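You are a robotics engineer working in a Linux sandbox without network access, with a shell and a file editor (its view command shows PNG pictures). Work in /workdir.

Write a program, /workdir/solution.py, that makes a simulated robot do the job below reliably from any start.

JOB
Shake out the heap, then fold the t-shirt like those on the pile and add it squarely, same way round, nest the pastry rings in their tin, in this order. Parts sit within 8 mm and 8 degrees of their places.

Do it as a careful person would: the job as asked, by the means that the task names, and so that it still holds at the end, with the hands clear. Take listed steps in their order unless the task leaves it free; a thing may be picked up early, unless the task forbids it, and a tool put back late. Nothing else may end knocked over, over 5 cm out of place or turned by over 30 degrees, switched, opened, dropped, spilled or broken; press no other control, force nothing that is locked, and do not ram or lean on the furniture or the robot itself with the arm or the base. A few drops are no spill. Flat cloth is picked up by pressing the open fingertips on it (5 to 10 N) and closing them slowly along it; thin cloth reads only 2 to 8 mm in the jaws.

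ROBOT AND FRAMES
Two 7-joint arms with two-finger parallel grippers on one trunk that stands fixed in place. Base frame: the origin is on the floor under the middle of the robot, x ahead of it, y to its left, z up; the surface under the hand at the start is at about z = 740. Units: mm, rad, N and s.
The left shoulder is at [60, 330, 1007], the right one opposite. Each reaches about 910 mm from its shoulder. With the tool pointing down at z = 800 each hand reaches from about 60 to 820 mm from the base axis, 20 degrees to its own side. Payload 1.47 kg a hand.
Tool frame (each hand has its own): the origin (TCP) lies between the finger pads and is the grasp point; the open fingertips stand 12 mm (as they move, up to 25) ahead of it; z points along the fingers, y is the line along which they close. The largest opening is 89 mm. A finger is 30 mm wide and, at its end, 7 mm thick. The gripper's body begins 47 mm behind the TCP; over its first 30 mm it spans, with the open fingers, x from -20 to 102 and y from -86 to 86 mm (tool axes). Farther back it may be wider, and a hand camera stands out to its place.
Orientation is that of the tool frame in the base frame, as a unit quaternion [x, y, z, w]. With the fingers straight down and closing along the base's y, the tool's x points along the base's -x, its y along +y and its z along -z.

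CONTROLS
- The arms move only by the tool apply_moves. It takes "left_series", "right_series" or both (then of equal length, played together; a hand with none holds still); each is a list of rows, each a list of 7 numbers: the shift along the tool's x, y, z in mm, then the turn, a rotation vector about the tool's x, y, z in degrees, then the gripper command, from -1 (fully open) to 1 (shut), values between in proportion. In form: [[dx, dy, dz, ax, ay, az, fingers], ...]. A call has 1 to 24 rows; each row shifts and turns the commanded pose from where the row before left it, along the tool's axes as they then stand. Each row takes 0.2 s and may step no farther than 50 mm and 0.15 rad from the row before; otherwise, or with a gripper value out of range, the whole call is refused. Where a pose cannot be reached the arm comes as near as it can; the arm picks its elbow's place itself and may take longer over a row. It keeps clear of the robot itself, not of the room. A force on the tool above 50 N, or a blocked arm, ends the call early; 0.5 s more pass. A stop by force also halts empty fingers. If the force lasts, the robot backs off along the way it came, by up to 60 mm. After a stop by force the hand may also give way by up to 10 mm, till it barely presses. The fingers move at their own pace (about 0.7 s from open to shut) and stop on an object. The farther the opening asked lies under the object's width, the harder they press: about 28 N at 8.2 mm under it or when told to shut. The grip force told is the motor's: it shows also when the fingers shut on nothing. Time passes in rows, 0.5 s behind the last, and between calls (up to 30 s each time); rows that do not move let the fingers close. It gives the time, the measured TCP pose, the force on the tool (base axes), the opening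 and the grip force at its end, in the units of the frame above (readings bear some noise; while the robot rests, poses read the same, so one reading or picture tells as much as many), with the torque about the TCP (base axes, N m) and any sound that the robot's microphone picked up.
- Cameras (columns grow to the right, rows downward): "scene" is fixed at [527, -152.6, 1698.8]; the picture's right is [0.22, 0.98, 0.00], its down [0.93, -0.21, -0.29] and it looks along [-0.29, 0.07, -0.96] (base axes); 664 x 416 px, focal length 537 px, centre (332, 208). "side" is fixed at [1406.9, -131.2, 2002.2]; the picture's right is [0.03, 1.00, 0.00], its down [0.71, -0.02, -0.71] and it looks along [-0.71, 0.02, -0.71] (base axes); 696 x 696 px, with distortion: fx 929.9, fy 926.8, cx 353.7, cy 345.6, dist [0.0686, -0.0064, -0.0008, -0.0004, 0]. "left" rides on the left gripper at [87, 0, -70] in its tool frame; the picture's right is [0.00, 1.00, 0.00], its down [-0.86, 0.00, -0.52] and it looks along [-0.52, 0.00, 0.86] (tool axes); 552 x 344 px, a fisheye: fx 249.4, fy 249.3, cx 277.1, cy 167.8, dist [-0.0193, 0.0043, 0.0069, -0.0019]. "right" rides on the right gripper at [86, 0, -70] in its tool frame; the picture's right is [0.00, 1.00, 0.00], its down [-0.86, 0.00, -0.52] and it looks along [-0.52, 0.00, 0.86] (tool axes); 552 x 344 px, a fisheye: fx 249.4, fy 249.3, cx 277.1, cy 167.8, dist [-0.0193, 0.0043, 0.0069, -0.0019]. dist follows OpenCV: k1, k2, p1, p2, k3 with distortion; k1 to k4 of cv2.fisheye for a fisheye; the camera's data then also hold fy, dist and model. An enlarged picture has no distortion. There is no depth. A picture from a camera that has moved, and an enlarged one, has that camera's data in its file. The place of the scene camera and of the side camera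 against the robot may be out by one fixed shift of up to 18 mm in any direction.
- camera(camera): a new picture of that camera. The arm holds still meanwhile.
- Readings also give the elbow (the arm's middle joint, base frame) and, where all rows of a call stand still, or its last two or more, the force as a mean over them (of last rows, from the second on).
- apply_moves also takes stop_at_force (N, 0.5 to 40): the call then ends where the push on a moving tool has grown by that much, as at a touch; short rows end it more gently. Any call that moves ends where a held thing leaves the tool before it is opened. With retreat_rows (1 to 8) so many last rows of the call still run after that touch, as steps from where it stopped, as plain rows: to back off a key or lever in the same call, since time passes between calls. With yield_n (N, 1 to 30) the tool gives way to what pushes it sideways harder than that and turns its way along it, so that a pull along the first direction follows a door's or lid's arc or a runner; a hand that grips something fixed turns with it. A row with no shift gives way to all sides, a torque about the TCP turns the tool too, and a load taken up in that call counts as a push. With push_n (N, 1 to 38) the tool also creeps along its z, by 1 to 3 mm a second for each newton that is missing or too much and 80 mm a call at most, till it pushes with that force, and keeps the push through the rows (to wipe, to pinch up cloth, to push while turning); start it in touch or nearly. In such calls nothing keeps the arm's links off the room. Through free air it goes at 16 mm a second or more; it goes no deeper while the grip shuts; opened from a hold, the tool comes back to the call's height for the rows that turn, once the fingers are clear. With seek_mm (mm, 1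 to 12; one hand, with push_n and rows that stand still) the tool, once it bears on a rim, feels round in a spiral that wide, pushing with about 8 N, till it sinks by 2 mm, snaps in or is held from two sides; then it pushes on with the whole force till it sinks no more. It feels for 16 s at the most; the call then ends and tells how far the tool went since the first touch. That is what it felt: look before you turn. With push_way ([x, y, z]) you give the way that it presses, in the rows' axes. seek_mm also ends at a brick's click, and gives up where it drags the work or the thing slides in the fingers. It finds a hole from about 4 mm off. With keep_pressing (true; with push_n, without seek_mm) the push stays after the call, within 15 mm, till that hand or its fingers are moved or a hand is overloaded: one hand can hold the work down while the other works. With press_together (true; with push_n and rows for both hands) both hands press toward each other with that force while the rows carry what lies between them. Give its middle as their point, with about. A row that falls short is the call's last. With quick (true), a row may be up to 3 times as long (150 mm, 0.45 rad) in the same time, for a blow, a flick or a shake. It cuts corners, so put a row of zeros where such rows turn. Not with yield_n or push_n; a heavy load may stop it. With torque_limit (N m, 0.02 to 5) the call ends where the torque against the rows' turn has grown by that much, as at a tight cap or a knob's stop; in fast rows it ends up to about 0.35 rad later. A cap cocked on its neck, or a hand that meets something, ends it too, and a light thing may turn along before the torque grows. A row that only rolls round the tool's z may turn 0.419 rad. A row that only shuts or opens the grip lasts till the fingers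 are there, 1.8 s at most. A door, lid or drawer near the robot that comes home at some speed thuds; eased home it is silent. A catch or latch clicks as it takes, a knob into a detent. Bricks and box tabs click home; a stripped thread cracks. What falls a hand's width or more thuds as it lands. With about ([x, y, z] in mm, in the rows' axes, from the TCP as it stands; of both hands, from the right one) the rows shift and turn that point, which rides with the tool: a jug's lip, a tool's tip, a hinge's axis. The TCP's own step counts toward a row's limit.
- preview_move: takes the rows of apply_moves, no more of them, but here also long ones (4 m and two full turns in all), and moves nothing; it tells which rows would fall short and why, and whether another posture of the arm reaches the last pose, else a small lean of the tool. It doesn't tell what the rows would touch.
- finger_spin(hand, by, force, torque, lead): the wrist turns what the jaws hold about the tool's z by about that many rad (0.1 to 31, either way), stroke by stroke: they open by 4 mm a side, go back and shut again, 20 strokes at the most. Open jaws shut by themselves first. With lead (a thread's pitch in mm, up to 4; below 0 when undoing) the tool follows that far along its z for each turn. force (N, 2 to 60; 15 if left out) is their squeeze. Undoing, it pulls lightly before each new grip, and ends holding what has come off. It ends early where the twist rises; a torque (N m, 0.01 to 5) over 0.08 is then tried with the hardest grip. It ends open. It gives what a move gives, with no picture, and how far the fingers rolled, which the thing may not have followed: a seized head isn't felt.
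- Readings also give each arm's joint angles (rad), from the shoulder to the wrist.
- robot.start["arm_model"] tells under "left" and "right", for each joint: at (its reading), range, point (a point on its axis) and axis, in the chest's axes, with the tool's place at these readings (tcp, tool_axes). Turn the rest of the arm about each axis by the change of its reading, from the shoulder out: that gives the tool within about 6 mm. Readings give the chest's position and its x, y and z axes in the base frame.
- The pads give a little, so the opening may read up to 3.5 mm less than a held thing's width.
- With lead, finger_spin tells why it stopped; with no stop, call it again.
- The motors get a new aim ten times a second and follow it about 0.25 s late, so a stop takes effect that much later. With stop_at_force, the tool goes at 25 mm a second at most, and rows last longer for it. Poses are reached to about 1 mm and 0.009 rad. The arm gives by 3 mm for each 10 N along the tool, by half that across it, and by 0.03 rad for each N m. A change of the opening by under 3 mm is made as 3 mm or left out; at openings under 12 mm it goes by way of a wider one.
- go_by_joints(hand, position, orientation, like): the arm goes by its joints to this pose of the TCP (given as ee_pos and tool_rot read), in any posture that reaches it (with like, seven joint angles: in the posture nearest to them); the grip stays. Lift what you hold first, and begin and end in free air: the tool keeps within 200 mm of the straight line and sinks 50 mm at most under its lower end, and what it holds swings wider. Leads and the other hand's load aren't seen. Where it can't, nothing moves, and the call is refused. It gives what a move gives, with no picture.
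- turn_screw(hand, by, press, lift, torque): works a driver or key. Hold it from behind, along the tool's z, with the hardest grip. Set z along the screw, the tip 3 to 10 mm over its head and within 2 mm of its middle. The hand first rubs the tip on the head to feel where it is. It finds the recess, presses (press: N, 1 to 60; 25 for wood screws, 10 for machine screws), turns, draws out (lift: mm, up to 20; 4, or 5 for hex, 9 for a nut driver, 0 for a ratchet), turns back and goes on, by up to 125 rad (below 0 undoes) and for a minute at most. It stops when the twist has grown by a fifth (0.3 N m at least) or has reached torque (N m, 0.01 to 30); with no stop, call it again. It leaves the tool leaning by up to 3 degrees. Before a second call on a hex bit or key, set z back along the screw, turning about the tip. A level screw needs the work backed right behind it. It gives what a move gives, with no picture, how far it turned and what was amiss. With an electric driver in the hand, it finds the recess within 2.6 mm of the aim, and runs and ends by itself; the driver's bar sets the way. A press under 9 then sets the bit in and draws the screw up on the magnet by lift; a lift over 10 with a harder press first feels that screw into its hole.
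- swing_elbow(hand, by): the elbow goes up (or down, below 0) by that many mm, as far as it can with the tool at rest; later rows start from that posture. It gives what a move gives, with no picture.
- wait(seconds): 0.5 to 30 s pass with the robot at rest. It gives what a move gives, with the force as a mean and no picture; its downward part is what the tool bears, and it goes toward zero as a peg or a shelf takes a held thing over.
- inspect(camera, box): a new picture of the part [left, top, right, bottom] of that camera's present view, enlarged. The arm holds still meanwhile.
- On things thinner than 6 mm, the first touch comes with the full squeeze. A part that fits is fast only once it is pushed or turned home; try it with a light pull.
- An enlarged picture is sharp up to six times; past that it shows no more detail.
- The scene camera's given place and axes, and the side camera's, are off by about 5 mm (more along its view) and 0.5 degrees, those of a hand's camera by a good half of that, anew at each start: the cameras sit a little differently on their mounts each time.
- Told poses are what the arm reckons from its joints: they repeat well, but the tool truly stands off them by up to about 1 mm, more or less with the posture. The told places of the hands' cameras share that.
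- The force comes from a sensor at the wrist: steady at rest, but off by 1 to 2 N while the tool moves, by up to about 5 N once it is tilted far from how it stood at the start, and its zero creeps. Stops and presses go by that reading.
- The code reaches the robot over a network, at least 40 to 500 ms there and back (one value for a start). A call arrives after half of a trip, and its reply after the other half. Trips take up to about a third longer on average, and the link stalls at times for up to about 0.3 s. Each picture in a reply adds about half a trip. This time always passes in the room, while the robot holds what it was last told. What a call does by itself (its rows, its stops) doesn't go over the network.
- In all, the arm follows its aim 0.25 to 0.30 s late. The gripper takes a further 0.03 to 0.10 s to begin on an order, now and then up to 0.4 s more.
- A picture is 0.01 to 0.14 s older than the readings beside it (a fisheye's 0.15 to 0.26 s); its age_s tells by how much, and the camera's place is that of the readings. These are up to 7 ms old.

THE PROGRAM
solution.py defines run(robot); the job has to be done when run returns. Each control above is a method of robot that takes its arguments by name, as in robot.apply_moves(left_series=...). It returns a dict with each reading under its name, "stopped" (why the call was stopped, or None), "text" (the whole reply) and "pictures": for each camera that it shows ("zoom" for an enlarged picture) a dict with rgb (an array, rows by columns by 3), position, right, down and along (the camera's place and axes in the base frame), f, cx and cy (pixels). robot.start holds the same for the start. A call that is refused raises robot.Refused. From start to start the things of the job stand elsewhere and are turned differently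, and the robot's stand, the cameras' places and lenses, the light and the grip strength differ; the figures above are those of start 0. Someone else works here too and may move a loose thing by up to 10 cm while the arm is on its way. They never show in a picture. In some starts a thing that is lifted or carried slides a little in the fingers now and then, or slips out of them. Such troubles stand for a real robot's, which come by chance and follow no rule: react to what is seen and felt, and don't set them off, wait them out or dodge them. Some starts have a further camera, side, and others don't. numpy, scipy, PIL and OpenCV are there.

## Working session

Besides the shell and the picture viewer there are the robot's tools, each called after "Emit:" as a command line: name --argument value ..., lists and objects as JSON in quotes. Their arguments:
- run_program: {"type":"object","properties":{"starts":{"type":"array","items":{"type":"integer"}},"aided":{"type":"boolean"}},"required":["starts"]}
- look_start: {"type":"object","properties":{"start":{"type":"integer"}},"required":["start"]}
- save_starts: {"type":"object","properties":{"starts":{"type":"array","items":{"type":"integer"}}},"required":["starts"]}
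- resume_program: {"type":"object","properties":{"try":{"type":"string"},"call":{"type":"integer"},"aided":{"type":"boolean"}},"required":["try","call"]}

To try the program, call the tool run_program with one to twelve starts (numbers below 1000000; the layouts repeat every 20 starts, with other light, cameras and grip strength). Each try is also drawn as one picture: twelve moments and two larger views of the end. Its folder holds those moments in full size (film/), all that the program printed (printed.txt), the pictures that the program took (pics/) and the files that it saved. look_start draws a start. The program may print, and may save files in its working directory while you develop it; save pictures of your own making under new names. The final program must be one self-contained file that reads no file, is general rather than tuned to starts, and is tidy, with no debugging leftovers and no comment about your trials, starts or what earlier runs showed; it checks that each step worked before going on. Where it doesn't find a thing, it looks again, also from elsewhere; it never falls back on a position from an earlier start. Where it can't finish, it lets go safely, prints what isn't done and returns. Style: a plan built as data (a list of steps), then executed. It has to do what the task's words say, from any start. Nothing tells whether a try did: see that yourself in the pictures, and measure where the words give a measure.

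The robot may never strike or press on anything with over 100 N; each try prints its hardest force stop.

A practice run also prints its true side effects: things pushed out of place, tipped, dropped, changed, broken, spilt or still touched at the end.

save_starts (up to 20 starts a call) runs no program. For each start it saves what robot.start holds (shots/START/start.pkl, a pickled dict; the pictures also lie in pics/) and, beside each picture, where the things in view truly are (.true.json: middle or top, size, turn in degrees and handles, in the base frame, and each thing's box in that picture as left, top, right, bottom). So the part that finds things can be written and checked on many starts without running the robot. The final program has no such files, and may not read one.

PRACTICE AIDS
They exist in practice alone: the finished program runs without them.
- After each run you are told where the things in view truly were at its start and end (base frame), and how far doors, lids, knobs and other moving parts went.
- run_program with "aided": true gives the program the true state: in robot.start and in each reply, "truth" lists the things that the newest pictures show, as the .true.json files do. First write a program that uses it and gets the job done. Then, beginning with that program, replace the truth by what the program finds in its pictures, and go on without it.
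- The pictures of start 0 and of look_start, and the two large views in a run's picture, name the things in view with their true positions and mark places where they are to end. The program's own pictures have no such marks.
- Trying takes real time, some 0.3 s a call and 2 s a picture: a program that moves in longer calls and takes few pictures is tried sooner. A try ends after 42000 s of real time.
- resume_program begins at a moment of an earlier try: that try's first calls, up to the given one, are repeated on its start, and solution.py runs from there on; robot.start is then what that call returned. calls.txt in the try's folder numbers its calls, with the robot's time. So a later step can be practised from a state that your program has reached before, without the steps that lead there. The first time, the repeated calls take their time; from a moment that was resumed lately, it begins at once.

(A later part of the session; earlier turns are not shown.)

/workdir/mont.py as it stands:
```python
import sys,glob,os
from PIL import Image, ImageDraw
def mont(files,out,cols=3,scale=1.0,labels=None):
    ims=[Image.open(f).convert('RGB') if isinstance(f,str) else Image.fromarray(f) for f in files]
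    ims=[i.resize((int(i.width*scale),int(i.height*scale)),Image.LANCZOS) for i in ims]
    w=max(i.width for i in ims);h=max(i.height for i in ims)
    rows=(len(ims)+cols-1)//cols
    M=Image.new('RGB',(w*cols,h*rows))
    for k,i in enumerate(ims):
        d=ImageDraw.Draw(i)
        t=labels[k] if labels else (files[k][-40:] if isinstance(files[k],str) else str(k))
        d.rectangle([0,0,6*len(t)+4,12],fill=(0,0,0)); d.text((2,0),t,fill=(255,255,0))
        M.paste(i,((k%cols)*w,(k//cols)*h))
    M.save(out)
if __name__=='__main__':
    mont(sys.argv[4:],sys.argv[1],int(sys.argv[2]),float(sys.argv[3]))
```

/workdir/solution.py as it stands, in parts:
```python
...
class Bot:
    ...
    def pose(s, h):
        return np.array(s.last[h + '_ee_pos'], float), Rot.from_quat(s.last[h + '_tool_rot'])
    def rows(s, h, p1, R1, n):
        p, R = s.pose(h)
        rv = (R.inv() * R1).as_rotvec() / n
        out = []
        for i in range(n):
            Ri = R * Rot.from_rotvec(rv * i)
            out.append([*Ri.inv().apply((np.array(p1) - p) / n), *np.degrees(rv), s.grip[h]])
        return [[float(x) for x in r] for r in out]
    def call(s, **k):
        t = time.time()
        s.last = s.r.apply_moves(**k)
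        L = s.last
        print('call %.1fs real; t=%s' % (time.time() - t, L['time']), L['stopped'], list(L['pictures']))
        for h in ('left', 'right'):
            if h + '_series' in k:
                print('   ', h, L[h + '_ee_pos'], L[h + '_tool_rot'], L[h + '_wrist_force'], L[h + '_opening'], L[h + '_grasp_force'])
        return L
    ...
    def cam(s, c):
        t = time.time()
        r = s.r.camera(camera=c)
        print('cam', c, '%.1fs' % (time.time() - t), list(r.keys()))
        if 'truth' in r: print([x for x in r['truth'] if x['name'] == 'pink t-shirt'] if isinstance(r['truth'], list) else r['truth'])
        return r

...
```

View /workdir/viz/a.png

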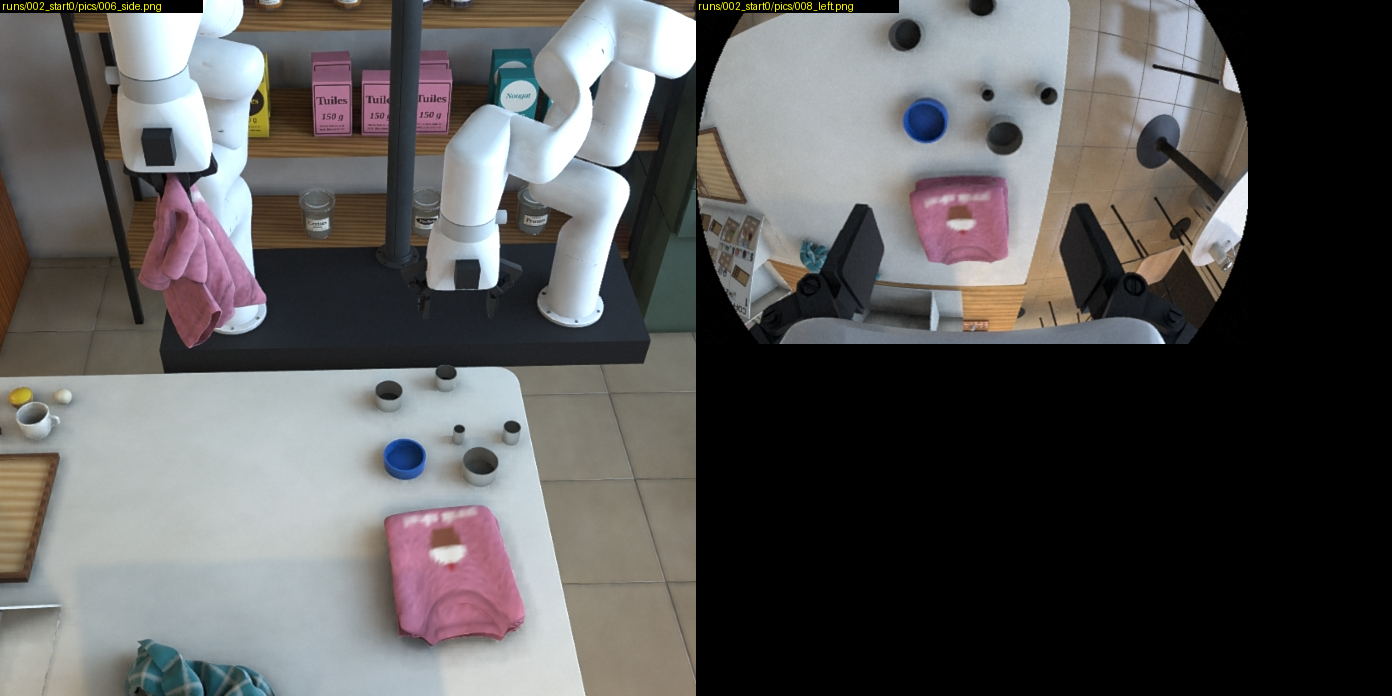

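```bash
cd /workdir; cat > dev.py <<'E'
import json, pickle, numpy as np, cv2
from PIL import Image
def loadpic(path):
    path=path.replace('.png','')
    d=json.load(open(path+'.json'))
    for k in ('position','right','down','along','dist'):
        if k in d: d[k]=np.array(d[k],float)
    d['rgb']=np.array(Image.open(path+'.png').convert('RGB'))
    return d
def start(s): return pickle.load(open(f'/workdir/shots/{s}/start.pkl','rb'))
def truth(s):
    T={}
    for c in ['scene','side','left','right']:
        for t in json.load(open(f'/workdir/shots/{s}/pics/000_{c}.true.json'))['things']:
            T[(t['name'],tuple(t['centre']))]=t
    return list(T.values())
def project(pic,P):
    d=np.asarray(P,float)-pic['position']
    x,y,z=d@pic['right'],d@pic['down'],d@pic['along']
    k=pic.get('dist')
    if pic.get('model')=='fisheye':
        r=np.hypot(x,y)+1e-9; t=np.arctan2(r,z)
        s=t*(1+k[0]*t**2+k[1]*t**4+k[2]*t**6+k[3]*t**8)/r
        u,v=x*s,y*s
    else:
        z=np.maximum(z,1e-3); u,v=x/z,y/z
        if k is not None:
            r2=u*u+v*v; s=1+k[0]*r2+k[1]*r2**2+k[4]*r2**3
            u,v=u*s+2*k[2]*u*v+k[3]*(r2+2*u*u), v*s+k[2]*(r2+2*v*v)+2*k[3]*u*v
    return np.stack([pic['f']*u+pic['cx'],pic.get('fy',pic['f'])*v+pic['cy']],-1)
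def ortho(pic,z=740,x=(150,950),y=(-850,250),res=1.0,grid=True):
    X,Y=np.meshgrid(np.arange(x[1],x[0],-res),np.arange(y[1],y[0],-res),indexing='ij')
    uv=project(pic,np.stack([X,Y,np.full_like(X,z)],-1)).astype(np.float32)
    im=cv2.remap(pic['rgb'],uv[...,0],uv[...,1],cv2.INTER_LINEAR)
    if grid:
        for gx in range(int(np.ceil(x[0]/100))*100,x[1],100):
            r=int((x[1]-gx)/res); im[r:r+1,::4]=(255,255,0); cv2.putText(im,str(gx),(2,r-2),0,.4,(255,255,0))
        for gy in range(int(np.ceil(y[0]/100))*100,y[1],100):
            c=int((y[1]-gy)/res); im[::4,c:c+1]=(255,255,0); cv2.putText(im,str(gy),(c+2,12),0,.4,(255,255,0))
    return im
E
python3 - <<'E'
from dev import *
from mont import mont
mont([ortho(start(13)['pictures']['scene'],res=1.2,x=(100,1000)),ortho(start(5)['pictures']['right'],res=1.2,x=(100,1000))],'viz/a.png',2)
for s in range(20):
    d=start(s); print(s,[(c,round(p['f']),p['rgb'].shape[:2]) for c,p in d['pictures'].items()], np.round(d['pictures']['left']['position']-d['left_ee_pos'],1),np.round(d['pictures']['right']['position']-d['right_ee_pos'],1), d['pictures']['left']['along'], d['left_joint angles'][6], d['right_joint angles'][6])
E
```

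```text
0 [('scene', 537, (416, 664)), ('right', 249, (344, 552)), ('left', 249, (344, 552)), ('side', 930, (696, 696))] [-87.2  -0.7  69.2] [-85.9   0.2  69.6] [ 0.5167  0.0016 -0.8562] -2.445 2.738
1 [('scene', 572, (416, 664)), ('right', 249, (344, 552)), ('left', 249, (344, 552)), ('side', 777, (696, 696))] [-86.1   0.5  69.7] [-86.8  -0.3  69.5] [ 0.5177 -0.0017 -0.8556] -2.585 -2.428
2 [('scene', 572, (416, 664)), ('right', 249, (344, 552)), ('left', 249, (344, 552)), ('side', 930, (696, 696))] [-85.8   0.   69.4] [-87.2   0.   69.1] [ 5.171e-01 -6.000e-04 -8.559e-01] -2.576 -2.665
3 [('scene', 528, (416, 664)), ('right', 249, (344, 552)), ('left', 249, (344, 552)), ('side', 930, (696, 696))] [-85.3   0.3  69. ] [-87.5  -0.2  69.2] [ 0.5188 -0.0017 -0.8549] -2.517 2.642
4 [('scene', 497, (416, 664)), ('right', 249, (344, 552)), ('left', 249, (344, 552)), ('side', 778, (696, 696))] [-85.8   0.3  69.6] [-86.9  -0.5  69.2] [ 0.5185 -0.0009 -0.8551] -2.477 2.796
5 [('scene', 443, (416, 664)), ('right', 249, (344, 552)), ('left', 249, (344, 552)), ('side', 930, (696, 696))] [-85.8   0.7  69.6] [-87.5  -0.5  68.8] [ 5.168e-01  3.000e-04 -8.561e-01] -2.489 2.754
6 [('scene', 513, (416, 664)), ('right', 249, (344, 552)), ('left', 249, (344, 552)), ('side', 753, (696, 696))] [-86.2  -0.7  69.3] [-85.8   0.9  68.8] [ 0.518  -0.0009 -0.8553] -2.498 -2.4
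7 [('scene', 572, (416, 664)), ('right', 249, (344, 552)), ('left', 249, (344, 552)), ('side', 680, (696, 696))] [-86.6   0.6  69.3] [-85.8  -0.5  69.3] [ 5.180e-01 -3.000e-04 -8.555e-01] -2.623 2.677
8 [('scene', 450, (416, 664)), ('right', 249, (344, 552)), ('left', 249, (344, 552)), ('side', 724, (696, 696))] [-85.9   0.2  69.7] [-87.    0.1  69.3] [ 0.5187 -0.0013 -0.855 ] -2.51 -2.407
9 [('scene', 568, (416, 664)), ('right', 249, (344, 552)), ('left', 249, (344, 552)), ('side', 720, (696, 696))] [-86.8   0.5  69.4] [-85.5  -0.6  69. ] [ 5.17e-01  3.00e-04 -8.56e-01] -2.443 -2.759
10 [('scene', 494, (416, 664)), ('right', 249, (344, 552)), ('left', 249, (344, 552)), ('side', 860, (696, 696))] [-86.1  -0.7  69.3] [-86.7   1.1  69.3] [ 0.5167  0.     -0.8561] -2.616 -2.44
11 [('scene', 547, (416, 664)), ('right', 249, (344, 552)), ('left', 249, (344, 552)), ('side', 856, (696, 696))] [-86.2   0.6  69.5] [-85.9  -0.6  68.9] [ 5.157e-01 -2.000e-04 -8.568e-01] -2.597 2.73
12 [('scene', 443, (416, 664)), ('right', 249, (344, 552)), ('left', 249, (344, 552)), ('side', 930, (696, 696))] [-86.   -0.5  69.2] [-86.6   1.   68.8] [ 0.518   0.0011 -0.8554] -2.609 -2.433
13 [('scene', 572, (416, 664)), ('right', 249, (344, 552)), ('left', 249, (344, 552)), ('side', 768, (696, 696))] [-86.7   0.1  69.4] [-85.7   0.4  69.3] [ 0.5191 -0.0014 -0.8547] -2.471 -2.492
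14 [('scene', 572, (416, 664)), ('right', 249, (344, 552)), ('left', 249, (344, 552)), ('side', 866, (696, 696))] [-86.8   0.3  69.8] [-85.8  -0.6  69.4] [ 0.5163 -0.     -0.8564] -2.615 -2.433
15 [('scene', 461, (416, 664)), ('right', 249, (344, 552)), ('left', 249, (344, 552)), ('side', 818, (696, 696))] [-85.5  -0.4  69.6] [-87.2  -0.1  69. ] [ 0.5153  0.0013 -0.857 ] -2.51 -2.438
16 [('scene', 426, (416, 664)), ('right', 249, (344, 552)), ('left', 249, (344, 552)), ('side', 774, (696, 696))] [-86.    0.6  69.5] [-87.   -0.5  68.7] [ 5.186e-01 -4.000e-04 -8.550e-01] -2.47 -2.405
17 [('scene', 572, (416, 664)), ('right', 249, (344, 552)), ('left', 249, (344, 552)), ('side', 852, (696, 696))] [-86.6   0.4  69.3] [-85.5  -1.1  69.2] [ 0.5183 -0.0034 -0.8552] -2.456 -2.417
18 [('scene', 470, (416, 664)), ('right', 249, (344, 552)), ('left', 249, (344, 552)), ('side', 821, (696, 696))] [-86.7   0.4  69.7] [-85.5  -0.2  69. ] [ 0.5149 -0.0009 -0.8572] -2.545 -2.428
19 [('scene', 489, (416, 664)), ('right', 249, (344, 552)), ('left', 249, (344, 552)), ('side', 930, (696, 696))] [-86.2  -0.7  69.5] [-86.7   1.3  68.9] [ 0.5181  0.0017 -0.8554] -2.567 2.628
```

View /workdir/viz/a.png

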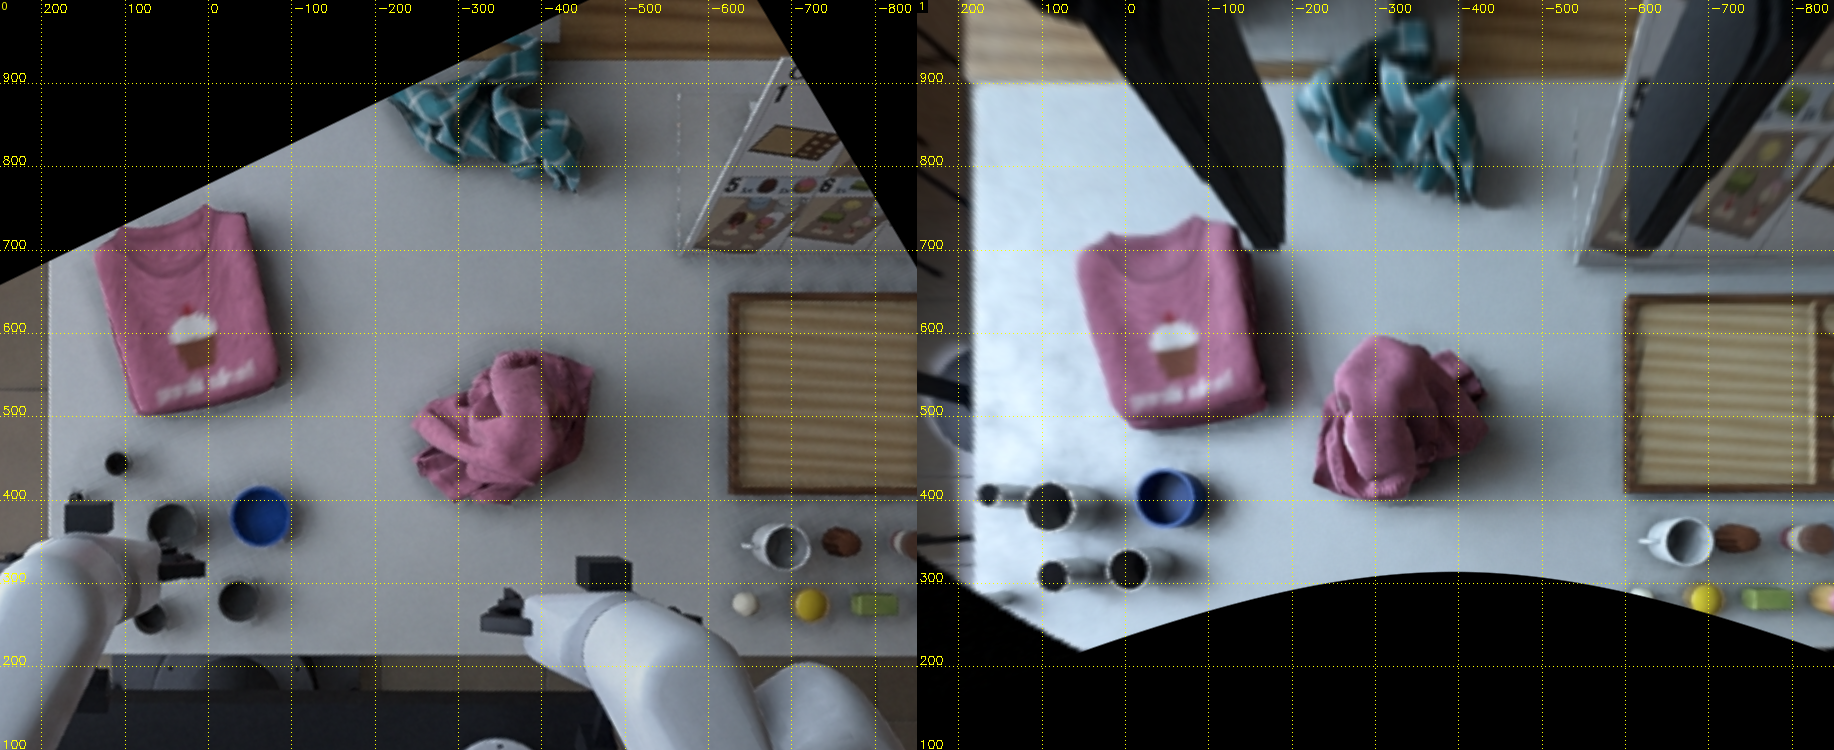

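```bash
cd /workdir
cat > kin.py <<'E'
import numpy as np, pickle
from scipy.spatial.transform import Rotation as Rot
from scipy.optimize import least_squares
M=pickle.load(open('/workdir/shots/0/start.pkl','rb'))['arm_model']
CH=np.array([0,0,1007.])
def fk(h,q,pts=False):
    m=M[h]; R=np.eye(3); t=np.zeros(3); P=[]
    for a,p,d in zip(m['axis'],m['point'],np.array(q)-m['at']):
        a=np.array(a);a=a/np.linalg.norm(a);p=np.array(p)
        P.append(R@p+t+CH)
        Ri=Rot.from_rotvec(a*d).as_matrix()
        t=R@(p-Ri@p)+t; R=R@Ri
    T=R@np.array(m['tool_axes']).T
    p=R@np.array(m['tcp'])+t+CH
    return (p,T,np.array(P)) if pts else (p,T)
NOM=np.array([0,0,0,1.5,0,1,0.])
def ik(h,p,R,q0=None,w=3):
    rg=np.array(M[h]['range']); R=R.as_matrix()
    if q0 is None:
        s=1 if h=='left' else -1
        q0=NOM.copy(); q0[0]=-s*np.arctan2(p[1]-330*s,p[0]-60)
    q0=np.clip(q0,rg[:,0]+.01,rg[:,1]-.01)
    def f(q):
        a,T=fk(h,q)
        return np.r_[a-p,300*Rot.from_matrix(T@R.T).as_rotvec(),w*q[2],w*.1*(q-q0)]
    r=least_squares(f,q0,bounds=(rg[:,0],rg[:,1]))
    return r.x,np.linalg.norm(r.fun[:6])
E
cat > lib.py <<'E'
import time, json
import numpy as np
from scipy.spatial.transform import Rotation as Rot

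HANDS = ('left', 'right')
OTHER = {'left': 'right', 'right': 'left'}
OPEN, SHUT = -1.0, 1.0
TABLE = 740.

def aim(heading, dip, roll=0.):
    """fingers point along heading, dip below the horizontal; camera on top / outward"""
    return Rot.from_euler('z', heading, degrees=True) * Rot.from_euler('y', dip, degrees=True) * \
        Rot.from_matrix([[0, 0, 1], [0, -1, 0], [1, 0, 0]]) * Rot.from_euler('z', roll, degrees=True)

def gap(mm):
    return 1 - 2 * mm / 88.7

class Bot:
    def __init__(s, robot):
        s.r = robot; s.last = dict(robot.start); s.n = 0
        s.grip = {h: (OPEN if s.last.get(h + '_opening', 88) > 20 else SHUT) for h in HANDS}
        s.truth = robot.start.get('truth')
    def pos(s, h): return np.array(s.last[h + '_ee_pos'], float)
    def rot(s, h): return Rot.from_quat(s.last[h + '_tool_rot'])
    def do(s, name, **k):
        t = time.time(); s.n += 1
        r = getattr(s.r, name)(**k)
        s.last.update(r)
        if 'truth' in r: s.truth = r['truth']
        L = s.last
        print('#%d %s %.0fs real; t=%s' % (s.n, name, time.time() - t, L['time']), L['stopped'] or '', k.get('camera', ''), flush=True)
        for h in HANDS:
            if h + '_series' in k or k.get('hand') == h:
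                print('   ', h, L[h + '_ee_pos'], L[h + '_wrist_force'], 'open', L[h + '_opening'], L[h + '_grasp_force'], 'q', np.round(L[h + '_joint angles'], 2).tolist(), flush=True)
        return r
    def move(s, *legs, step=48., turn=.14, **opts):
        """legs: dict hand -> (pos|None, rot|None[, grip]); optional 'rows'"""
        hands = [h for h in HANDS if any(h in l for l in legs)]
        cur = {h: (s.pos(h), s.rot(h), s.grip[h]) for h in hands}
        track = {h: [] for h in hands}
        for l in legs:
            goal = {}
            n = l.get('rows', 1)
            for h in hands:
                g = tuple(l.get(h, ())) + (None,) * 3
                goal[h] = (cur[h][0] if g[0] is None else np.array(g[0], float), cur[h][1] if g[1] is None else g[1], cur[h][2] if g[2] is None else g[2])
                n = max(n, np.linalg.norm(goal[h][0] - cur[h][0]) / step, (cur[h][1].inv() * goal[h][1]).magnitude() / turn)
            n = int(np.ceil(n - 1e-6))
            for h in hands:
                (p0, R0, g0), (p1, R1, g1) = cur[h], goal[h]
                rv = (R0.inv() * R1).as_rotvec()
                for i in range(1, n + 1):
                    track[h].append((p0 + (p1 - p0) * i / n, R0 * Rot.from_rotvec(rv * i / n), g0 + (g1 - g0) * i / n if l.get('ease') else g1))
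            cur = goal
        lim = 3 if opts.get('quick') else 1
        while track[hands[0]]:
            k = {}
            for h in hands:
                p, R = s.pos(h), s.rot(h); rows = []
                for p1, R1, g in track[h][:24]:
                    d = R.inv().apply(p1 - p); rv = (R.inv() * R1).as_rotvec()
                    d *= min(1, 49.9 * lim / (np.linalg.norm(d) + 1e-9)); rv *= min(1, .1495 * lim / (np.linalg.norm(rv) + 1e-9))
                    rows.append([float(x) for x in (*d, *np.degrees(rv), g)])
                    p, R = p + R.apply(d), R * Rot.from_rotvec(rv)
                k[h + '_series'] = rows; s.grip[h] = rows[-1][6]; track[h] = track[h][24:]
            s.do('apply_moves', **k, **opts)
            if s.last['stopped']: break
        for h in hands:
            e = np.linalg.norm(s.pos(h) - cur[h][0]); a = np.degrees((s.rot(h).inv() * cur[h][1]).magnitude())
            if e > 5 or a > 3: print('    !! %s off by %.0f mm %.0f deg' % (h, e, a), s.last['text'][:300].replace('\n', ' | '))
        return not s.last['stopped']
    def joints(s, h, p, R, like):
        return s.do('go_by_joints', hand=h, position=[float(x) for x in p], orientation=[float(x) for x in R.as_quat()], like=[float(x) for x in like])
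    def cam(s, c):
        r = s.do('camera', camera=c)
        t = s.shirt()
        if t: print('    truth', t['own_corners'], 'neck', t['neck'], 'open', t['lies_open'], 'c', t['centre'])
        return r['pictures'][c]
    def zoom(s, c, box):
        return s.do('inspect', camera=c, box=[int(x) for x in box])['pictures']['zoom']
    def shirt(s):
        for t in s.truth or []:
            if t['name'] == 'pink t-shirt': return t
E
python3 - <<'E'
from kin import *; from lib import *
np.set_printoptions(precision=2,suppress=True,linewidth=150)
print(aim(0,90).as_matrix().round(2))
for h,p,R in [('right',(490,-330,950),aim(0,90)),('right',(450,-330,1150),aim(0,59)),('left',(330,100,1150),aim(-50,59)),
  ('right',(480,-150,1300),aim(25,45)),('right',(480,-150,1480),aim(25,0)),('right',(480,-150,1480),aim(45,0)),('left',(480,-150,1480),aim(-50,0)),
  ('right',(480,-150,920),aim(25,0)),('right',(480,-150,920),aim(70,0)),('right',(480,-150,920),aim(90,0)),('left',(480,-150,920),aim(-50,0)),('left',(480,-150,920),aim(-90,0)),
  ('right',(480,-400,920),aim(90,0)),('right',(400,-380,1000),aim(70,0)),('left',(320,40,920),aim(-50,0)),('left',(480,100,920),aim(-90,0)),('left',(400,70,1000),aim(-70,0)),
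  ('right',(550,0,920),aim(60,0)),('right',(425,-216,920),aim(60,0)),('right',(550,0,1480),aim(60,0))]:
    q,e=ik(h,np.array(p,float),R); print(h,p,q,round(e,1),fk(h,q,True)[2][[3,5]].round().tolist())
E
```

```text
[[ 1.  0.  0.]
 [ 0. -1.  0.]
 [ 0.  0. -1.]]
right (490, -330, 950) [ 0.   -0.11  0.    2.21  0.    1.04  0.  ] 0.0 [[80.0, -330.0, 1304.0], [414.0, -330.0, 1197.0]]
right (450, -330, 1150) [ 0.   -0.7   0.    2.33 -0.    0.97  0.  ] 0.0 [[-89.0, -330.0, 1265.0], [258.0, -330.0, 1322.0]]
left (330, 100, 1150) [ 0.64 -0.82 -0.01  2.39  0.13  1.05 -0.27] 0.0 [[-82.0, 437.0, 1246.0], [192.0, 233.0, 1324.0]]
right (480, -150, 1300) [ 0.39 -0.51 -0.    1.91  0.04  0.95 -0.05] 0.0 [[-29.0, -367.0, 1289.0], [271.0, -243.0, 1421.0]]
right (480, -150, 1480) [ 0.42 -0.59 -0.    2.02  0.13  0.14 -0.13] 0.0 [[-48.0, -379.0, 1280.0], [252.0, -246.0, 1405.0]]
right (480, -150, 1480) [ 0.29 -0.55 -0.02  1.87  1.14  0.56 -1.09] 0.0 [[-43.0, -362.0, 1285.0], [258.0, -277.0, 1445.0]]
left (480, -150, 1480) [ 0.86  0.01  0.    1.48  0.12  0.08 -0.12] 0.0 [[96.0, 288.0, 1299.0], [314.0, 33.0, 1404.0]]
right (480, -150, 920) [-0.67  1.22  1.    2.77 -0.36 -1.66 -1.04] 0.1 [[311.0, -472.0, 1082.0], [229.0, -195.0, 881.0]]
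right (480, -150, 920) [-0.13  0.22 -0.    2.55  1.77  1.49 -2.77] 0.0 [[174.0, -346.0, 1281.0], [370.0, -373.0, 991.0]]
right (480, -150, 920) [-0.17  0.41  0.    2.25  1.42  1.65 -2.67] 0.0 [[222.0, -358.0, 1255.0], [445.0, -397.0, 988.0]]
left (480, -150, 920) [ 0.84  0.83  0.    2.13 -0.04 -1.38  0.01] 0.0 [[228.0, 143.0, 1166.0], [322.0, 39.0, 844.0]]
left (480, -150, 920) [ 0.55  0.54 -0.    2.02  2.04  1.28 -2.63] 0.0 [[228.0, 228.0, 1231.0], [443.0, 97.0, 986.0]]
right (480, -400, 920) [-0.7   0.66  0.01  1.81  0.99  1.98 -2.59] 0.0 [[230.0, -473.0, 1205.0], [440.0, -647.0, 985.0]]
right (400, -380, 1000) [ 0.81 -1.26 -1.58  2.53  0.32  1.07 -1.87] 0.1 [[-95.0, -568.0, 1097.0], [247.0, -587.0, 1022.0]]
left (320, 40, 920) [-0.48  1.53  1.02  2.99 -0.54 -1.66 -1.46] 0.1 [[341.0, 427.0, 990.0], [104.0, 181.0, 911.0]]
left (480, 100, 920) [-0.04  0.39  0.    2.27  1.53  1.59 -2.67] 0.0 [[221.0, 337.0, 1257.0], [445.0, 347.0, 988.0]]
left (400, 70, 1000) [ 0.19 -0.3  -0.    2.83  2.02  1.27 -2.6 ] 0.0 [[25.0, 337.0, 1302.0], [279.0, 289.0, 1065.0]]
right (550, 0, 920) [ 0.28  0.83  0.01  2.13 -0.77 -1.43  0.13] 0.0 [[301.0, -259.0, 1167.0], [435.0, -219.0, 845.0]]
right (425, -216, 920) [-0.37  0.04 -0.01  2.8   1.71  1.53 -2.85] 0.0 [[121.0, -354.0, 1297.0], [282.0, -419.0, 993.0]]
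right (550, 0, 1480) [ 0.46 -0.1  -0.    1.46  1.26  0.62 -1.2 ] 0.0 [[80.0, -320.0, 1304.0], [365.0, -178.0, 1452.0]]
```

```bash
cd /workdir; python3 - <<'E'
from kin import *; from lib import *
np.set_printoptions(precision=2,suppress=True,linewidth=150)
def tr(h,pts,q0):
    q=np.array(q0,float)
    for p,R in pts:
        q,e=ik(h,np.array(p,float),R,q); print(h,p,q,round(e,1),fk(h,q,True)[2][[3,5]].round().tolist())
P=np.array([470,-200.])
for hd in (50,70):
  for dip in (35,):
    print(hd,dip)
    R=aim(hd,dip,180); d=np.array([np.cos(np.radians(hd)),np.sin(np.radians(hd))])
    B=(P-170*d).round()
    tr('right',[((*P,1400),R),((*B,1400),R),((*B,1100),R),((*B,850),R),((*P,850),R),((*P,1100),R)],[0,0,0,2,1,1,2])
for hd in (-30,-75,-95):
  for dip in (35,):
    print(hd,dip)
    R=aim(hd,dip,180); d=np.array([np.cos(np.radians(hd)),np.sin(np.radians(hd))])
    B=(P-170*d).round()
    tr('left',[((*P,1400),R),((*B,1400),R),((*B,1100),R),((*B,850),R),((*P,850),R),((*P,1100),R)],[0.8,0,0,2,0,1,2 if hd<-50 else -2])
E
```

```text
50 35
right (np.float64(470.0), np.float64(-200.0), 1400) [-0.05 -0.41  0.    1.58  0.73  1.33  2.29] 0.0 [[-8.0, -327.0, 1297.0], [278.0, -340.0, 1501.0]]
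right (np.float64(361.0), np.float64(-330.0), 1400) [-0.78 -0.53 -0.03  1.6   1.04  1.94  1.94] 0.0 [[-13.0, -259.0, 1287.0], [167.0, -451.0, 1519.0]]
right (np.float64(361.0), np.float64(-330.0), 1100) [-0.72 -0.89  0.    2.63  0.97  1.49  1.42] 0.0 [[-87.0, -201.0, 1232.0], [178.0, -432.0, 1251.0]]
right (np.float64(361.0), np.float64(-330.0), 850) [-0.56 -0.35  0.    2.97  1.35  0.98  0.63] 0.0 [[18.0, -303.0, 1301.0], [219.0, -429.0, 1042.0]]
right (np.float64(470.0), np.float64(-200.0), 850) [ 0.1  -0.06  0.01  2.68  1.96  0.66  0.59] 0.0 [[95.0, -326.0, 1303.0], [331.0, -300.0, 1043.0]]
right (np.float64(470.0), np.float64(-200.0), 1100) [ 0.07 -0.63  0.01  2.54  1.04  0.75  1.72] 0.0 [[-69.0, -339.0, 1275.0], [278.0, -312.0, 1232.0]]
70 35
right (np.float64(470.0), np.float64(-200.0), 1400) [-0.19 -0.2  -0.    1.35  0.95  1.69  2.  ] 0.0 [[54.0, -329.0, 1305.0], [330.0, -384.0, 1516.0]]
right (np.float64(412.0), np.float64(-360.0), 1400) [-0.76 -0.1  -0.01  1.2   1.12  2.16  1.77] 0.0 [[76.0, -346.0, 1304.0], [270.0, -533.0, 1529.0]]
right (np.float64(412.0), np.float64(-360.0), 1100) [-0.68 -0.39  0.    2.27  0.89  1.65  1.13] 0.0 [[11.0, -291.0, 1298.0], [285.0, -509.0, 1268.0]]
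right (np.float64(412.0), np.float64(-360.0), 850) [-0.59  0.05  0.    2.56  1.04  1.17  0.58] 0.0 [[115.0, -367.0, 1297.0], [317.0, -502.0, 1044.0]]
right (np.float64(470.0), np.float64(-200.0), 850) [-0.04  0.06  0.01  2.56  1.48  0.9   0.66] 0.0 [[129.0, -333.0, 1297.0], [369.0, -342.0, 1041.0]]
right (np.float64(470.0), np.float64(-200.0), 1100) [-0.1  -0.43  0.    2.35  1.04  1.18  1.41] 0.0 [[-14.0, -322.0, 1295.0], [333.0, -358.0, 1251.0]]
-30 35
left (np.float64(470.0), np.float64(-200.0), 1400) [ 1.06  0.56 -0.01  0.41 -0.43  1.31 -2.7 ] 0.1 [[159.0, 156.0, 1227.0], [277.0, -51.0, 1485.0]]
left (np.float64(323.0), np.float64(-115.0), 1400) [ 1.27 -0.17  0.    1.39 -0.64  1.2  -2.39] 0.0 [[60.0, 328.0, 1305.0], [147.0, 47.0, 1496.0]]
left (np.float64(323.0), np.float64(-115.0), 1100) [ 1.16 -0.33 -0.    2.32 -1.09  0.58 -1.73] 0.0 [[43.0, 370.0, 1301.0], [180.0, 55.0, 1232.0]]
left (np.float64(323.0), np.float64(-115.0), 850) [ 1.16  0.17  0.    2.4  -2.03  0.57 -0.64] 0.0 [[100.0, 238.0, 1287.0], [201.0, 8.0, 1042.0]]
left (np.float64(470.0), np.float64(-200.0), 850) [ 0.94  0.55 -0.    1.84 -2.01  0.37 -0.85] 0.0 [[177.0, 171.0, 1230.0], [348.0, -64.0, 1033.0]]
left (np.float64(470.0), np.float64(-200.0), 1100) [ 0.95  0.16  0.    1.83 -1.    0.42 -1.93] 0.0 [[117.0, 251.0, 1288.0], [317.0, -30.0, 1220.0]]
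-75 35
left (np.float64(470.0), np.float64(-200.0), 1400) [0.76 0.57 0.04 0.4  0.42 1.31 2.7 ] 0.5 [[205.0, 190.0, 1226.0], [376.0, 25.0, 1485.0]]
left (np.float64(426.0), np.float64(-36.0), 1400) [ 0.47  0.64 -0.03 -0.05  0.69  1.85  2.71] 48.9 [[254.0, 233.0, 1211.0], [363.0, 175.0, 1540.0]]
left (np.float64(426.0), np.float64(-36.0), 1100) [ 0.47  1.03 -0.13 -0.05  0.79  1.9   2.47] 215.3 [[311.0, 211.0, 1113.0], [522.0, 91.0, 1368.0]]
left (np.float64(426.0), np.float64(-36.0), 850) [ 0.41  1.61 -0.14 -0.05  0.96  1.63  2.02] 277.0 [[329.0, 220.0, 944.0], [637.0, 71.0, 1026.0]]
left (np.float64(470.0), np.float64(-200.0), 850) [ 0.73  1.65 -0.13 -0.05  0.79  1.09  2.28] 175.1 [[278.0, 142.0, 931.0], [527.0, -97.0, 998.0]]
left (np.float64(470.0), np.float64(-200.0), 1100) [ 0.74  1.18 -0.07 -0.05  0.56  1.45  2.59] 129.0 [[277.0, 137.0, 1070.0], [476.0, -55.0, 1287.0]]
-95 35
left (np.float64(470.0), np.float64(-200.0), 1400) [0.48 0.65 0.78 0.4  0.12 1.39 2.47] 26.7 [[227.0, 202.0, 1218.0], [424.0, 52.0, 1466.0]]
left (np.float64(485.0), np.float64(-31.0), 1400) [0.31 0.7  0.02 0.07 0.97 1.86 2.36] 0.0 [[278.0, 260.0, 1197.0], [452.0, 206.0, 1498.0]]
left (np.float64(485.0), np.float64(-31.0), 1100) [ 0.32  1.16 -0.08 -0.05  1.    1.95  2.08] 138.7 [[336.0, 242.0, 1076.0], [592.0, 149.0, 1297.0]]
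left (np.float64(485.0), np.float64(-31.0), 850) [ 0.32  1.65 -0.09 -0.05  1.03  1.76  1.68] 183.1 [[335.0, 245.0, 931.0], [660.0, 130.0, 999.0]]
left (np.float64(470.0), np.float64(-200.0), 850) [ 0.64  1.66 -0.07 -0.05  0.96  1.37  1.89] 132.4 [[292.0, 161.0, 929.0], [565.0, -51.0, 994.0]]
left (np.float64(470.0), np.float64(-200.0), 1100) [ 0.64  1.22 -0.05 -0.05  0.84  1.59  2.23] 93.1 [[296.0, 156.0, 1058.0], [521.0, -19.0, 1264.0]]
```

```bash
cd /workdir; cat > solution.py <<'E'
import sys, os, time; sys.path.insert(0, '/workdir')
from lib import *
def run(robot):
    S = int(os.getcwd().split('start')[-1]); print('wall', time.strftime('%X'))
    b = Bot(robot)
    b.joints('right', (357, -400, 1270), aim(10, 90, 180), [-.2, -.6, 0, 1.7, 0, 1.4, 2.7])
    b.joints('left', (350, 120, 1100), aim(-75, 90, 180), [.6, -.4, 0, 2, 0, 1.4, 2.5])
    b.cam('right'); b.zoom('right', [160, 0, 400, 240])
    b.cam('left'); b.zoom('left', [126, 0, 426, 240])
    if S == 0:
        P = np.array([440, -230.])
        def at(hd, back, z): return (*(P - back * np.array([np.cos(np.radians(hd)), np.sin(np.radians(hd))])), z)
        RL, RR = aim(-75, 35, 180), aim(60, 35, 180)
        b.move({'right': (at(60, 0, 1300), aim(60, 45, 180)), 'left': (at(-75, 170, 1050), RL)})
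        b.move({'left': (at(-75, 0, 1050), RL)})
        b.move({'right': (at(60, 200, 1300), RR)})
        b.move({'right': (at(60, 200, 900), RR), 'left': (at(-75, 0, 1420), aim(-75, 15, 180))}, step=140, turn=.4, quick=True)
        b.move({'right': (at(60, 170, 860), RR)})
        b.cam('right'); b.cam('side')
        b.move({'right': (at(60, 0, 860), RR)})
        b.move({'left': (at(-75, 200, 1380), RL)})
        b.move({'left': (at(-75, 200, 870), RL), 'right': (at(60, 0, 1420), aim(60, 15, 180))})
        b.cam('left')
        b.move({'left': (at(-75, 0, 860), RL)})
        b.move({'left': ((440, 50, 1200), aim(-90, 45, 180)), 'right': ((440, -500, 1200), aim(90, 45, 180))})
        b.cam('side')
        b.move({'right': ((357, -400, 1100), aim(10, 90, 180))})
    b.move({'right': ((490, -330, 900), aim(10, 90, 180))}, step=140, turn=.4, quick=True)
    print('wall', time.strftime('%X'))
    b.move({'right': ((490, -330, 830), None)})
    b.cam('right')
    print('wall', time.strftime('%X'))
E
```

```text
(no output)
```

Emit:
run_program --starts '[0,1,2,3,4,5,6,7,8,9,10,11]' --aided true

```text
start 0: the program ran to its end; ended at 41 s after 24 calls; force stops 0; side effects: class tee is still touched; picture: runs/003_start0/film.png
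truly, at the start (base frame, mm): pink t-shirt middle [494.0, -325.0, 775.0], its own corners (two of the hem, then the upper outer ends) [[428.0, -321.0, 741.0], [486.0, -320.0, 741.0], [529.0, -419.0, 741.0], [439.0, -247.0, 746.0]], the middle of its top edge [580.0, -325.0, 750.0], 19% lying open; ring tin middle [440.0, -21.0, 751.0], turned -74.0 degrees; largest pastry ring middle [464.0, 102.0, 756.0], turned -84.0 degrees; large pastry ring middle [304.0, -40.0, 756.0], turned -67.0 degrees; medium pastry ring middle [263.0, 65.0, 756.0], turned -96.0 degrees; small pastry ring middle [393.0, 164.0, 756.0], turned -84.0 degrees; smallest pastry ring middle [395.0, 75.0, 756.0], turned -80.0 degrees; folded pink t-shirt middle [666.0, 32.0, 771.0], turned -85.0 degrees; folded pink t-shirt middle [666.0, 39.0, 750.0], turned -87.0 degrees; espresso cup middle [353.0, -638.0, 764.0], turned 90.0 degrees; white truffle middle [283.0, -615.0, 753.0], turned -90.0 degrees
truly, at the end (base frame, mm): pink t-shirt middle [494.0, -325.0, 773.0], its own corners (two of the hem, then the upper outer ends) [[428.0, -321.0, 741.0], [486.0, -320.0, 741.0], [529.0, -419.0, 741.0], [439.0, -247.0, 746.0]], the middle of its top edge [580.0, -325.0, 750.0], 19% lying open; ring tin middle [440.0, -21.0, 751.0], turned -74.0 degrees; largest pastry ring middle [464.0, 102.0, 756.0], turned -84.0 degrees; large pastry ring middle [304.0, -40.0, 756.0], turned -67.0 degrees; medium pastry ring middle [263.0, 65.0, 756.0], turned -96.0 degrees; small pastry ring middle [393.0, 164.0, 756.0], turned -84.0 degrees; smallest pastry ring middle [395.0, 75.0, 756.0], turned -80.0 degrees; espresso cup middle [353.0, -638.0, 764.0], turned 90.0 degrees; checked napkin middle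 [838.0, -331.0, 766.0], its own corners [[832.0, -343.0, 741.0], [761.0, -419.0, 746.0], [949.0, -332.0, 744.0], [888.0, -226.0, 740.0]], 19% lying open; white truffle middle [283.0, -615.0, 753.0], turned -90.0 degrees; folded pink t-shirt middle [666.0, 32.0, 771.0], turned -85.0 degrees; folded pink t-shirt middle [666.0, 39.0, 750.0], turned -87.0 degrees; mini tartlet middle [283.0, -688.0, 751.0], turned -90.0 degrees; mini canele middle [355.0, -725.0, 756.0], turned -90.0 degrees
[-0.1, 0.1, -0.3] open 88.7 0.1 q [-0.45, -0.2, -0.3, 2.78, 1.0, 1.11, 0.62]
#12 camera 3s real; t=20.1  right
    truth [[428.0, -321.0, 741.0], [486.0, -320.0, 741.0], [529.0, -419.0, 741.0], [439.0, -247.0, 746.0]] neck [580.0, -325.0, 750.0] open 0.19 c [494.0, -325.0, 775.0]
#13 camera 3s real; t=20.1  side
    truth [[428.0, -321.0, 741.0], [486.0, -320.0, 741.0], [529.0, -419.0, 741.0], [439.0, -247.0, 746.0]] neck [580.0, -325.0, 750.0] open 0.19 c [494.0, -325.0, 775.0]
#14 apply_moves 31s real; t=22.9  
    right [440.2, -230.1, 860.0] [0.2, -0.1, -0.2] open 88.7 0.0 q [-0.11, -0.13, 0.03, 2.73, 1.57, 0.84, 0.69]
#15 apply_moves 40s real; t=24.7  
    left [388.8, -36.5, 1377.9] [0.0, -0.7, -0.7] open 88.7 0.1 q [1.02, -0.33, -0.28, 1.61, 0.46, 1.05, 2.47]
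#16 apply_moves 13s real; t=28.2  
    left [389.4, -35.3, 872.0] [-0.2, -0.1, 0.1] open 88.7 0.1 q [2.01, 0.1, -1.28, 2.51, 2.06, 0.6, 0.73]
    right [438.6, -231.3, 1420.4] [0.0, 0.1, -0.2] open 88.7 0.1 q [-0.13, -0.52, -0.13, 1.8, 1.18, 1.4, 1.92]
#17 camera 3s real; t=28.2  left
    truth [[428.0, -321.0, 741.0], [486.0, -320.0, 741.0], [529.0, -419.0, 741.0], [439.0, -247.0, 746.0]] neck [580.0, -325.0, 750.0] open 0.19 c [494.0, -325.0, 774.0]
#18 apply_moves 7s real; t=30.6  
    left [438.6, -229.9, 858.2] [0.0, 0.0, -0.1] open 88.7 0.2 q [1.74, 0.78, -0.94, 1.89, 2.15, 0.73, 1.22]
#19 apply_moves 10s real; t=33.8  
    left [438.9, 52.1, 1199.5] [-0.6, -0.1, -0.2] open 88.7 0.2 q [1.45, -0.52, -0.84, 1.95, 0.28, 1.08, 2.08]
    right [441.4, -500.5, 1199.9] [0.4, 0.1, -0.1] open 88.7 0.2 q [-0.3, 0.28, -0.64, 1.19, 0.79, 2.28, 0.95]
#20 camera 3s real; t=33.8  side
    truth [[428.0, -321.0, 741.0], [486.0, -320.0, 741.0], [529.0, -419.0, 741.0], [439.0, -247.0, 746.0]] neck [580.0, -325.0, 750.0] open 0.19 c [494.0, -325.0, 774.0]
#21 apply_moves 9s real; t=37.6  
    right [356.8, -399.8, 1099.0] [0.2, -0.3, 0.0] open 88.7 0.1 q [-0.3, -0.58, 0.05, 2.19, 0.03, 1.53, 2.7]
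#22 apply_moves 5s real; t=39.1  
    right [488.9, -328.7, 899.9] [0.0, 0.3, -0.6] open 88.7 0.0 q [-0.26, -0.05, 0.26, 2.3, 0.01, 0.9, 2.96]
wall 19:52:48
#23 apply_moves 12s real; t=40.3  
    right [491.4, -330.2, 830.5] [0.1, 0.1, -0.1] open 88.7 0.0 q [-0.25, 0.09, 0.26, 2.37, -0.04, 0.68, 3.0]
#24 camera 8s real; t=40.3  right
    truth [[428.0, -321.0, 741.0], [486.0, -320.0, 741.0], [529.0, -419.0, 741.0], [439.0, -247.0, 746.0]] neck [580.0, -325.0, 750.0] open 0.19 c [494.0, -325.0, 773.0]
wall 19:53:08

start 1: the program ran to its end; ended at 17 s after 9 calls; force stops 0; side effects: class tee is still touched; picture: runs/003_start1/film.png
truly, at the start (base frame, mm): pink t-shirt middle [494.0, -325.0, 775.0], its own corners (two of the hem, then the upper outer ends) [[428.0, -321.0, 741.0], [486.0, -320.0, 741.0], [528.0, -420.0, 741.0], [439.0, -247.0, 746.0]], the middle of its top edge [580.0, -326.0, 750.0], 19% lying open; ring tin middle [489.0, 75.0, 751.0], turned -102.0 degrees; largest pastry ring middle [373.0, 73.0, 756.0], turned -108.0 degrees; large pastry ring middle [325.0, -51.0, 756.0], turned -74.0 degrees; medium pastry ring middle [263.0, 26.0, 756.0], turned -89.0 degrees; small pastry ring middle [404.0, 158.0, 756.0], turned -69.0 degrees; smallest pastry ring middle [326.0, 161.0, 756.0], turned -56.0 degrees; folded pink t-shirt middle [686.0, -41.0, 771.0], turned -92.0 degrees; folded pink t-shirt middle [684.0, -40.0, 750.0], turned -95.0 degrees
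truly, at the end (base frame, mm): pink t-shirt middle [494.0, -325.0, 774.0], its own corners (two of the hem, then the upper outer ends) [[428.0, -321.0, 741.0], [486.0, -320.0, 741.0], [528.0, -420.0, 741.0], [439.0, -247.0, 746.0]], the middle of its top edge [580.0, -326.0, 750.0], 19% lying open; ring tin middle [489.0, 75.0, 751.0], turned -102.0 degrees; largest pastry ring middle [373.0, 73.0, 756.0], turned -108.0 degrees; large pastry ring middle [325.0, -51.0, 756.0], turned -74.0 degrees; medium pastry ring middle [263.0, 26.0, 756.0], turned -89.0 degrees; small pastry ring middle [404.0, 158.0, 756.0], turned -69.0 degrees; smallest pastry ring middle [326.0, 161.0, 756.0], turned -56.0 degrees; espresso cup middle [353.0, -638.0, 764.0], turned 90.0 degrees; folded pink t-shirt middle [686.0, -41.0, 771.0], turned -92.0 degrees; checked napkin middle [838.0, -331.0, 766.0], its own corners [[832.0, -343.0, 741.0], [761.0, -419.0, 746.0], [949.0, -332.0, 744.0], [888.0, -226.0, 740.0]], 19% lying open; folded pink t-shirt middle [684.0, -40.0, 750.0], turned -95.0 degrees; white truffle middle [283.0, -615.0, 753.0], turned -90.0 degrees; mini tartlet middle [283.0, -688.0, 751.0], turned -90.0 degrees
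wall 19:48:15
#1 go_by_joints 18s real; t=6.5  
    right [356.9, -399.8, 1269.9] [0.0, -0.2, -0.1] open 88.9 0.1 q [-0.72, -0.37, 0.31, 1.47, 0.12, 2.02, 2.59]
#2 go_by_joints 20s real; t=13.0  
    left [350.2, 119.9, 1099.9] [0.0, -0.1, 0.1] open 88.9 0.2 q [0.55, -0.4, 0.06, 2.05, 0.02, 1.49, 2.44]
#3 camera 3s real; t=13.0  right
    truth [[428.0, -321.0, 741.0], [486.0, -320.0, 741.0], [528.0, -420.0, 741.0], [439.0, -247.0, 746.0]] neck [580.0, -326.0, 750.0] open 0.19 c [494.0, -325.0, 775.0]
#4 inspect 2s real; t=13.0  right
#5 camera 3s real; t=13.0  left
    truth [[428.0, -321.0, 741.0], [486.0, -320.0, 741.0], [528.0, -420.0, 741.0], [439.0, -247.0, 746.0]] neck [580.0, -326.0, 750.0] open 0.19 c [494.0, -325.0, 775.0]
#6 inspect 2s real; t=13.0  left
#7 apply_moves 5s real; t=15.2  
    right [489.7, -329.0, 899.8] [-0.1, 0.1, -0.1] open 88.9 0.1 q [-0.66, -0.06, 0.66, 2.29, 0.04, 0.9, 2.94]
wall 19:49:09
#8 apply_moves 30s real; t=16.3  
    right [490.7, -329.2, 830.3] [-0.3, 0.3, 0.4] open 88.9 0.1 q [-0.64, 0.11, 0.64, 2.37, -0.11, 0.69, 3.05]
#9 camera 8s real; t=16.3  right
    truth [[428.0, -321.0, 741.0], [486.0, -320.0, 741.0], [528.0, -420.0, 741.0], [439.0, -247.0, 746.0]] neck [580.0, -326.0, 750.0] open 0.19 c [494.0, -325.0, 774.0]
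wall 19:49:47

start 2: the program ran to its end; ended at 17 s after 9 calls; force stops 0; side effects: class tee is still touched; picture: runs/003_start2/film.png
truly, at the start (base frame, mm): pink t-shirt middle [486.0, -335.0, 775.0], its own corners (two of the hem, then the upper outer ends) [[552.0, -339.0, 741.0], [494.0, -340.0, 741.0], [451.0, -241.0, 741.0], [541.0, -414.0, 746.0]], the middle of its top edge [400.0, -335.0, 750.0], 19% lying open; ring tin middle [403.0, -33.0, 751.0], turned -63.0 degrees; largest pastry ring middle [412.0, 79.0, 756.0], turned -96.0 degrees; large pastry ring middle [302.0, -19.0, 756.0], turned -77.0 degrees; medium pastry ring middle [333.0, 60.0, 756.0], turned -84.0 degrees; small pastry ring middle [428.0, 148.0, 756.0], turned -75.0 degrees; smallest pastry ring middle [284.0, 38.0, 756.0], turned -81.0 degrees; folded pink t-shirt middle [646.0, 10.0, 771.0], turned -101.0 degrees; folded pink t-shirt middle [644.0, 10.0, 750.0], turned -104.0 degrees; espresso cup middle [353.0, -638.0, 764.0], turned 90.0 degrees; white truffle middle [283.0, -615.0, 753.0], turned -90.0 degrees
truly, at the end (base frame, mm): pink t-shirt middle [486.0, -335.0, 774.0], its own corners (two of the hem, then the upper outer ends) [[552.0, -339.0, 741.0], [494.0, -340.0, 741.0], [451.0, -241.0, 741.0], [541.0, -414.0, 746.0]], the middle of its top edge [400.0, -335.0, 750.0], 19% lying open; ring tin middle [403.0, -33.0, 751.0], turned -63.0 degrees; largest pastry ring middle [412.0, 79.0, 756.0], turned -96.0 degrees; large pastry ring middle [302.0, -19.0, 756.0], turned -77.0 degrees; medium pastry ring middle [333.0, 60.0, 756.0], turned -84.0 degrees; small pastry ring middle [428.0, 148.0, 756.0], turned -75.0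 degrees; smallest pastry ring middle [284.0, 38.0, 756.0], turned -81.0 degrees; espresso cup middle [353.0, -638.0, 764.0], turned 90.0 degrees; checked napkin middle [838.0, -331.0, 766.0], its own corners [[832.0, -343.0, 741.0], [761.0, -419.0, 746.0], [949.0, -332.0, 744.0], [888.0, -226.0, 740.0]], 19% lying open; white truffle middle [283.0, -615.0, 753.0], turned -90.0 degrees; folded pink t-shirt middle [646.0, 10.0, 771.0], turned -101.0 degrees; folded pink t-shirt middle [644.0, 10.0, 750.0], turned -104.0 degrees; mini tartlet middle [283.0, -688.0, 751.0], turned -90.0 degrees; mini canele middle [355.0, -725.0, 756.0], turned -90.0 degrees
wall 19:49:23
#1 go_by_joints 23s real; t=6.7  
    right [356.8, -400.1, 1269.6] [-0.1, 0.0, 0.1] open 88.8 0.0 q [-0.7, -0.36, 0.3, 1.47, 0.12, 2.02, 2.59]
#2 go_by_joints 20s real; t=13.2  
    left [349.2, 120.1, 1099.9] [-0.1, -0.3, -0.3] open 88.8 0.0 q [0.55, -0.4, 0.06, 2.06, 0.02, 1.49, 2.44]
#3 camera 3s real; t=13.2  right
    truth [[552.0, -339.0, 741.0], [494.0, -340.0, 741.0], [451.0, -241.0, 741.0], [541.0, -414.0, 746.0]] neck [400.0, -335.0, 750.0] open 0.19 c [486.0, -335.0, 775.0]
#4 inspect 2s real; t=13.2  right
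#5 camera 3s real; t=13.2  left
    truth [[552.0, -339.0, 741.0], [494.0, -340.0, 741.0], [451.0, -241.0, 741.0], [541.0, -414.0, 746.0]] neck [400.0, -335.0, 750.0] open 0.19 c [486.0, -335.0, 775.0]
#6 inspect 2s real; t=13.2  left
#7 apply_moves 4s real; t=15.3  
    right [490.9, -327.1, 902.5] [0.0, 1.4, 0.7] open 88.8 0.4 q [-0.69, -0.05, 0.69, 2.28, 0.04, 0.9, 2.94]
wall 19:50:22
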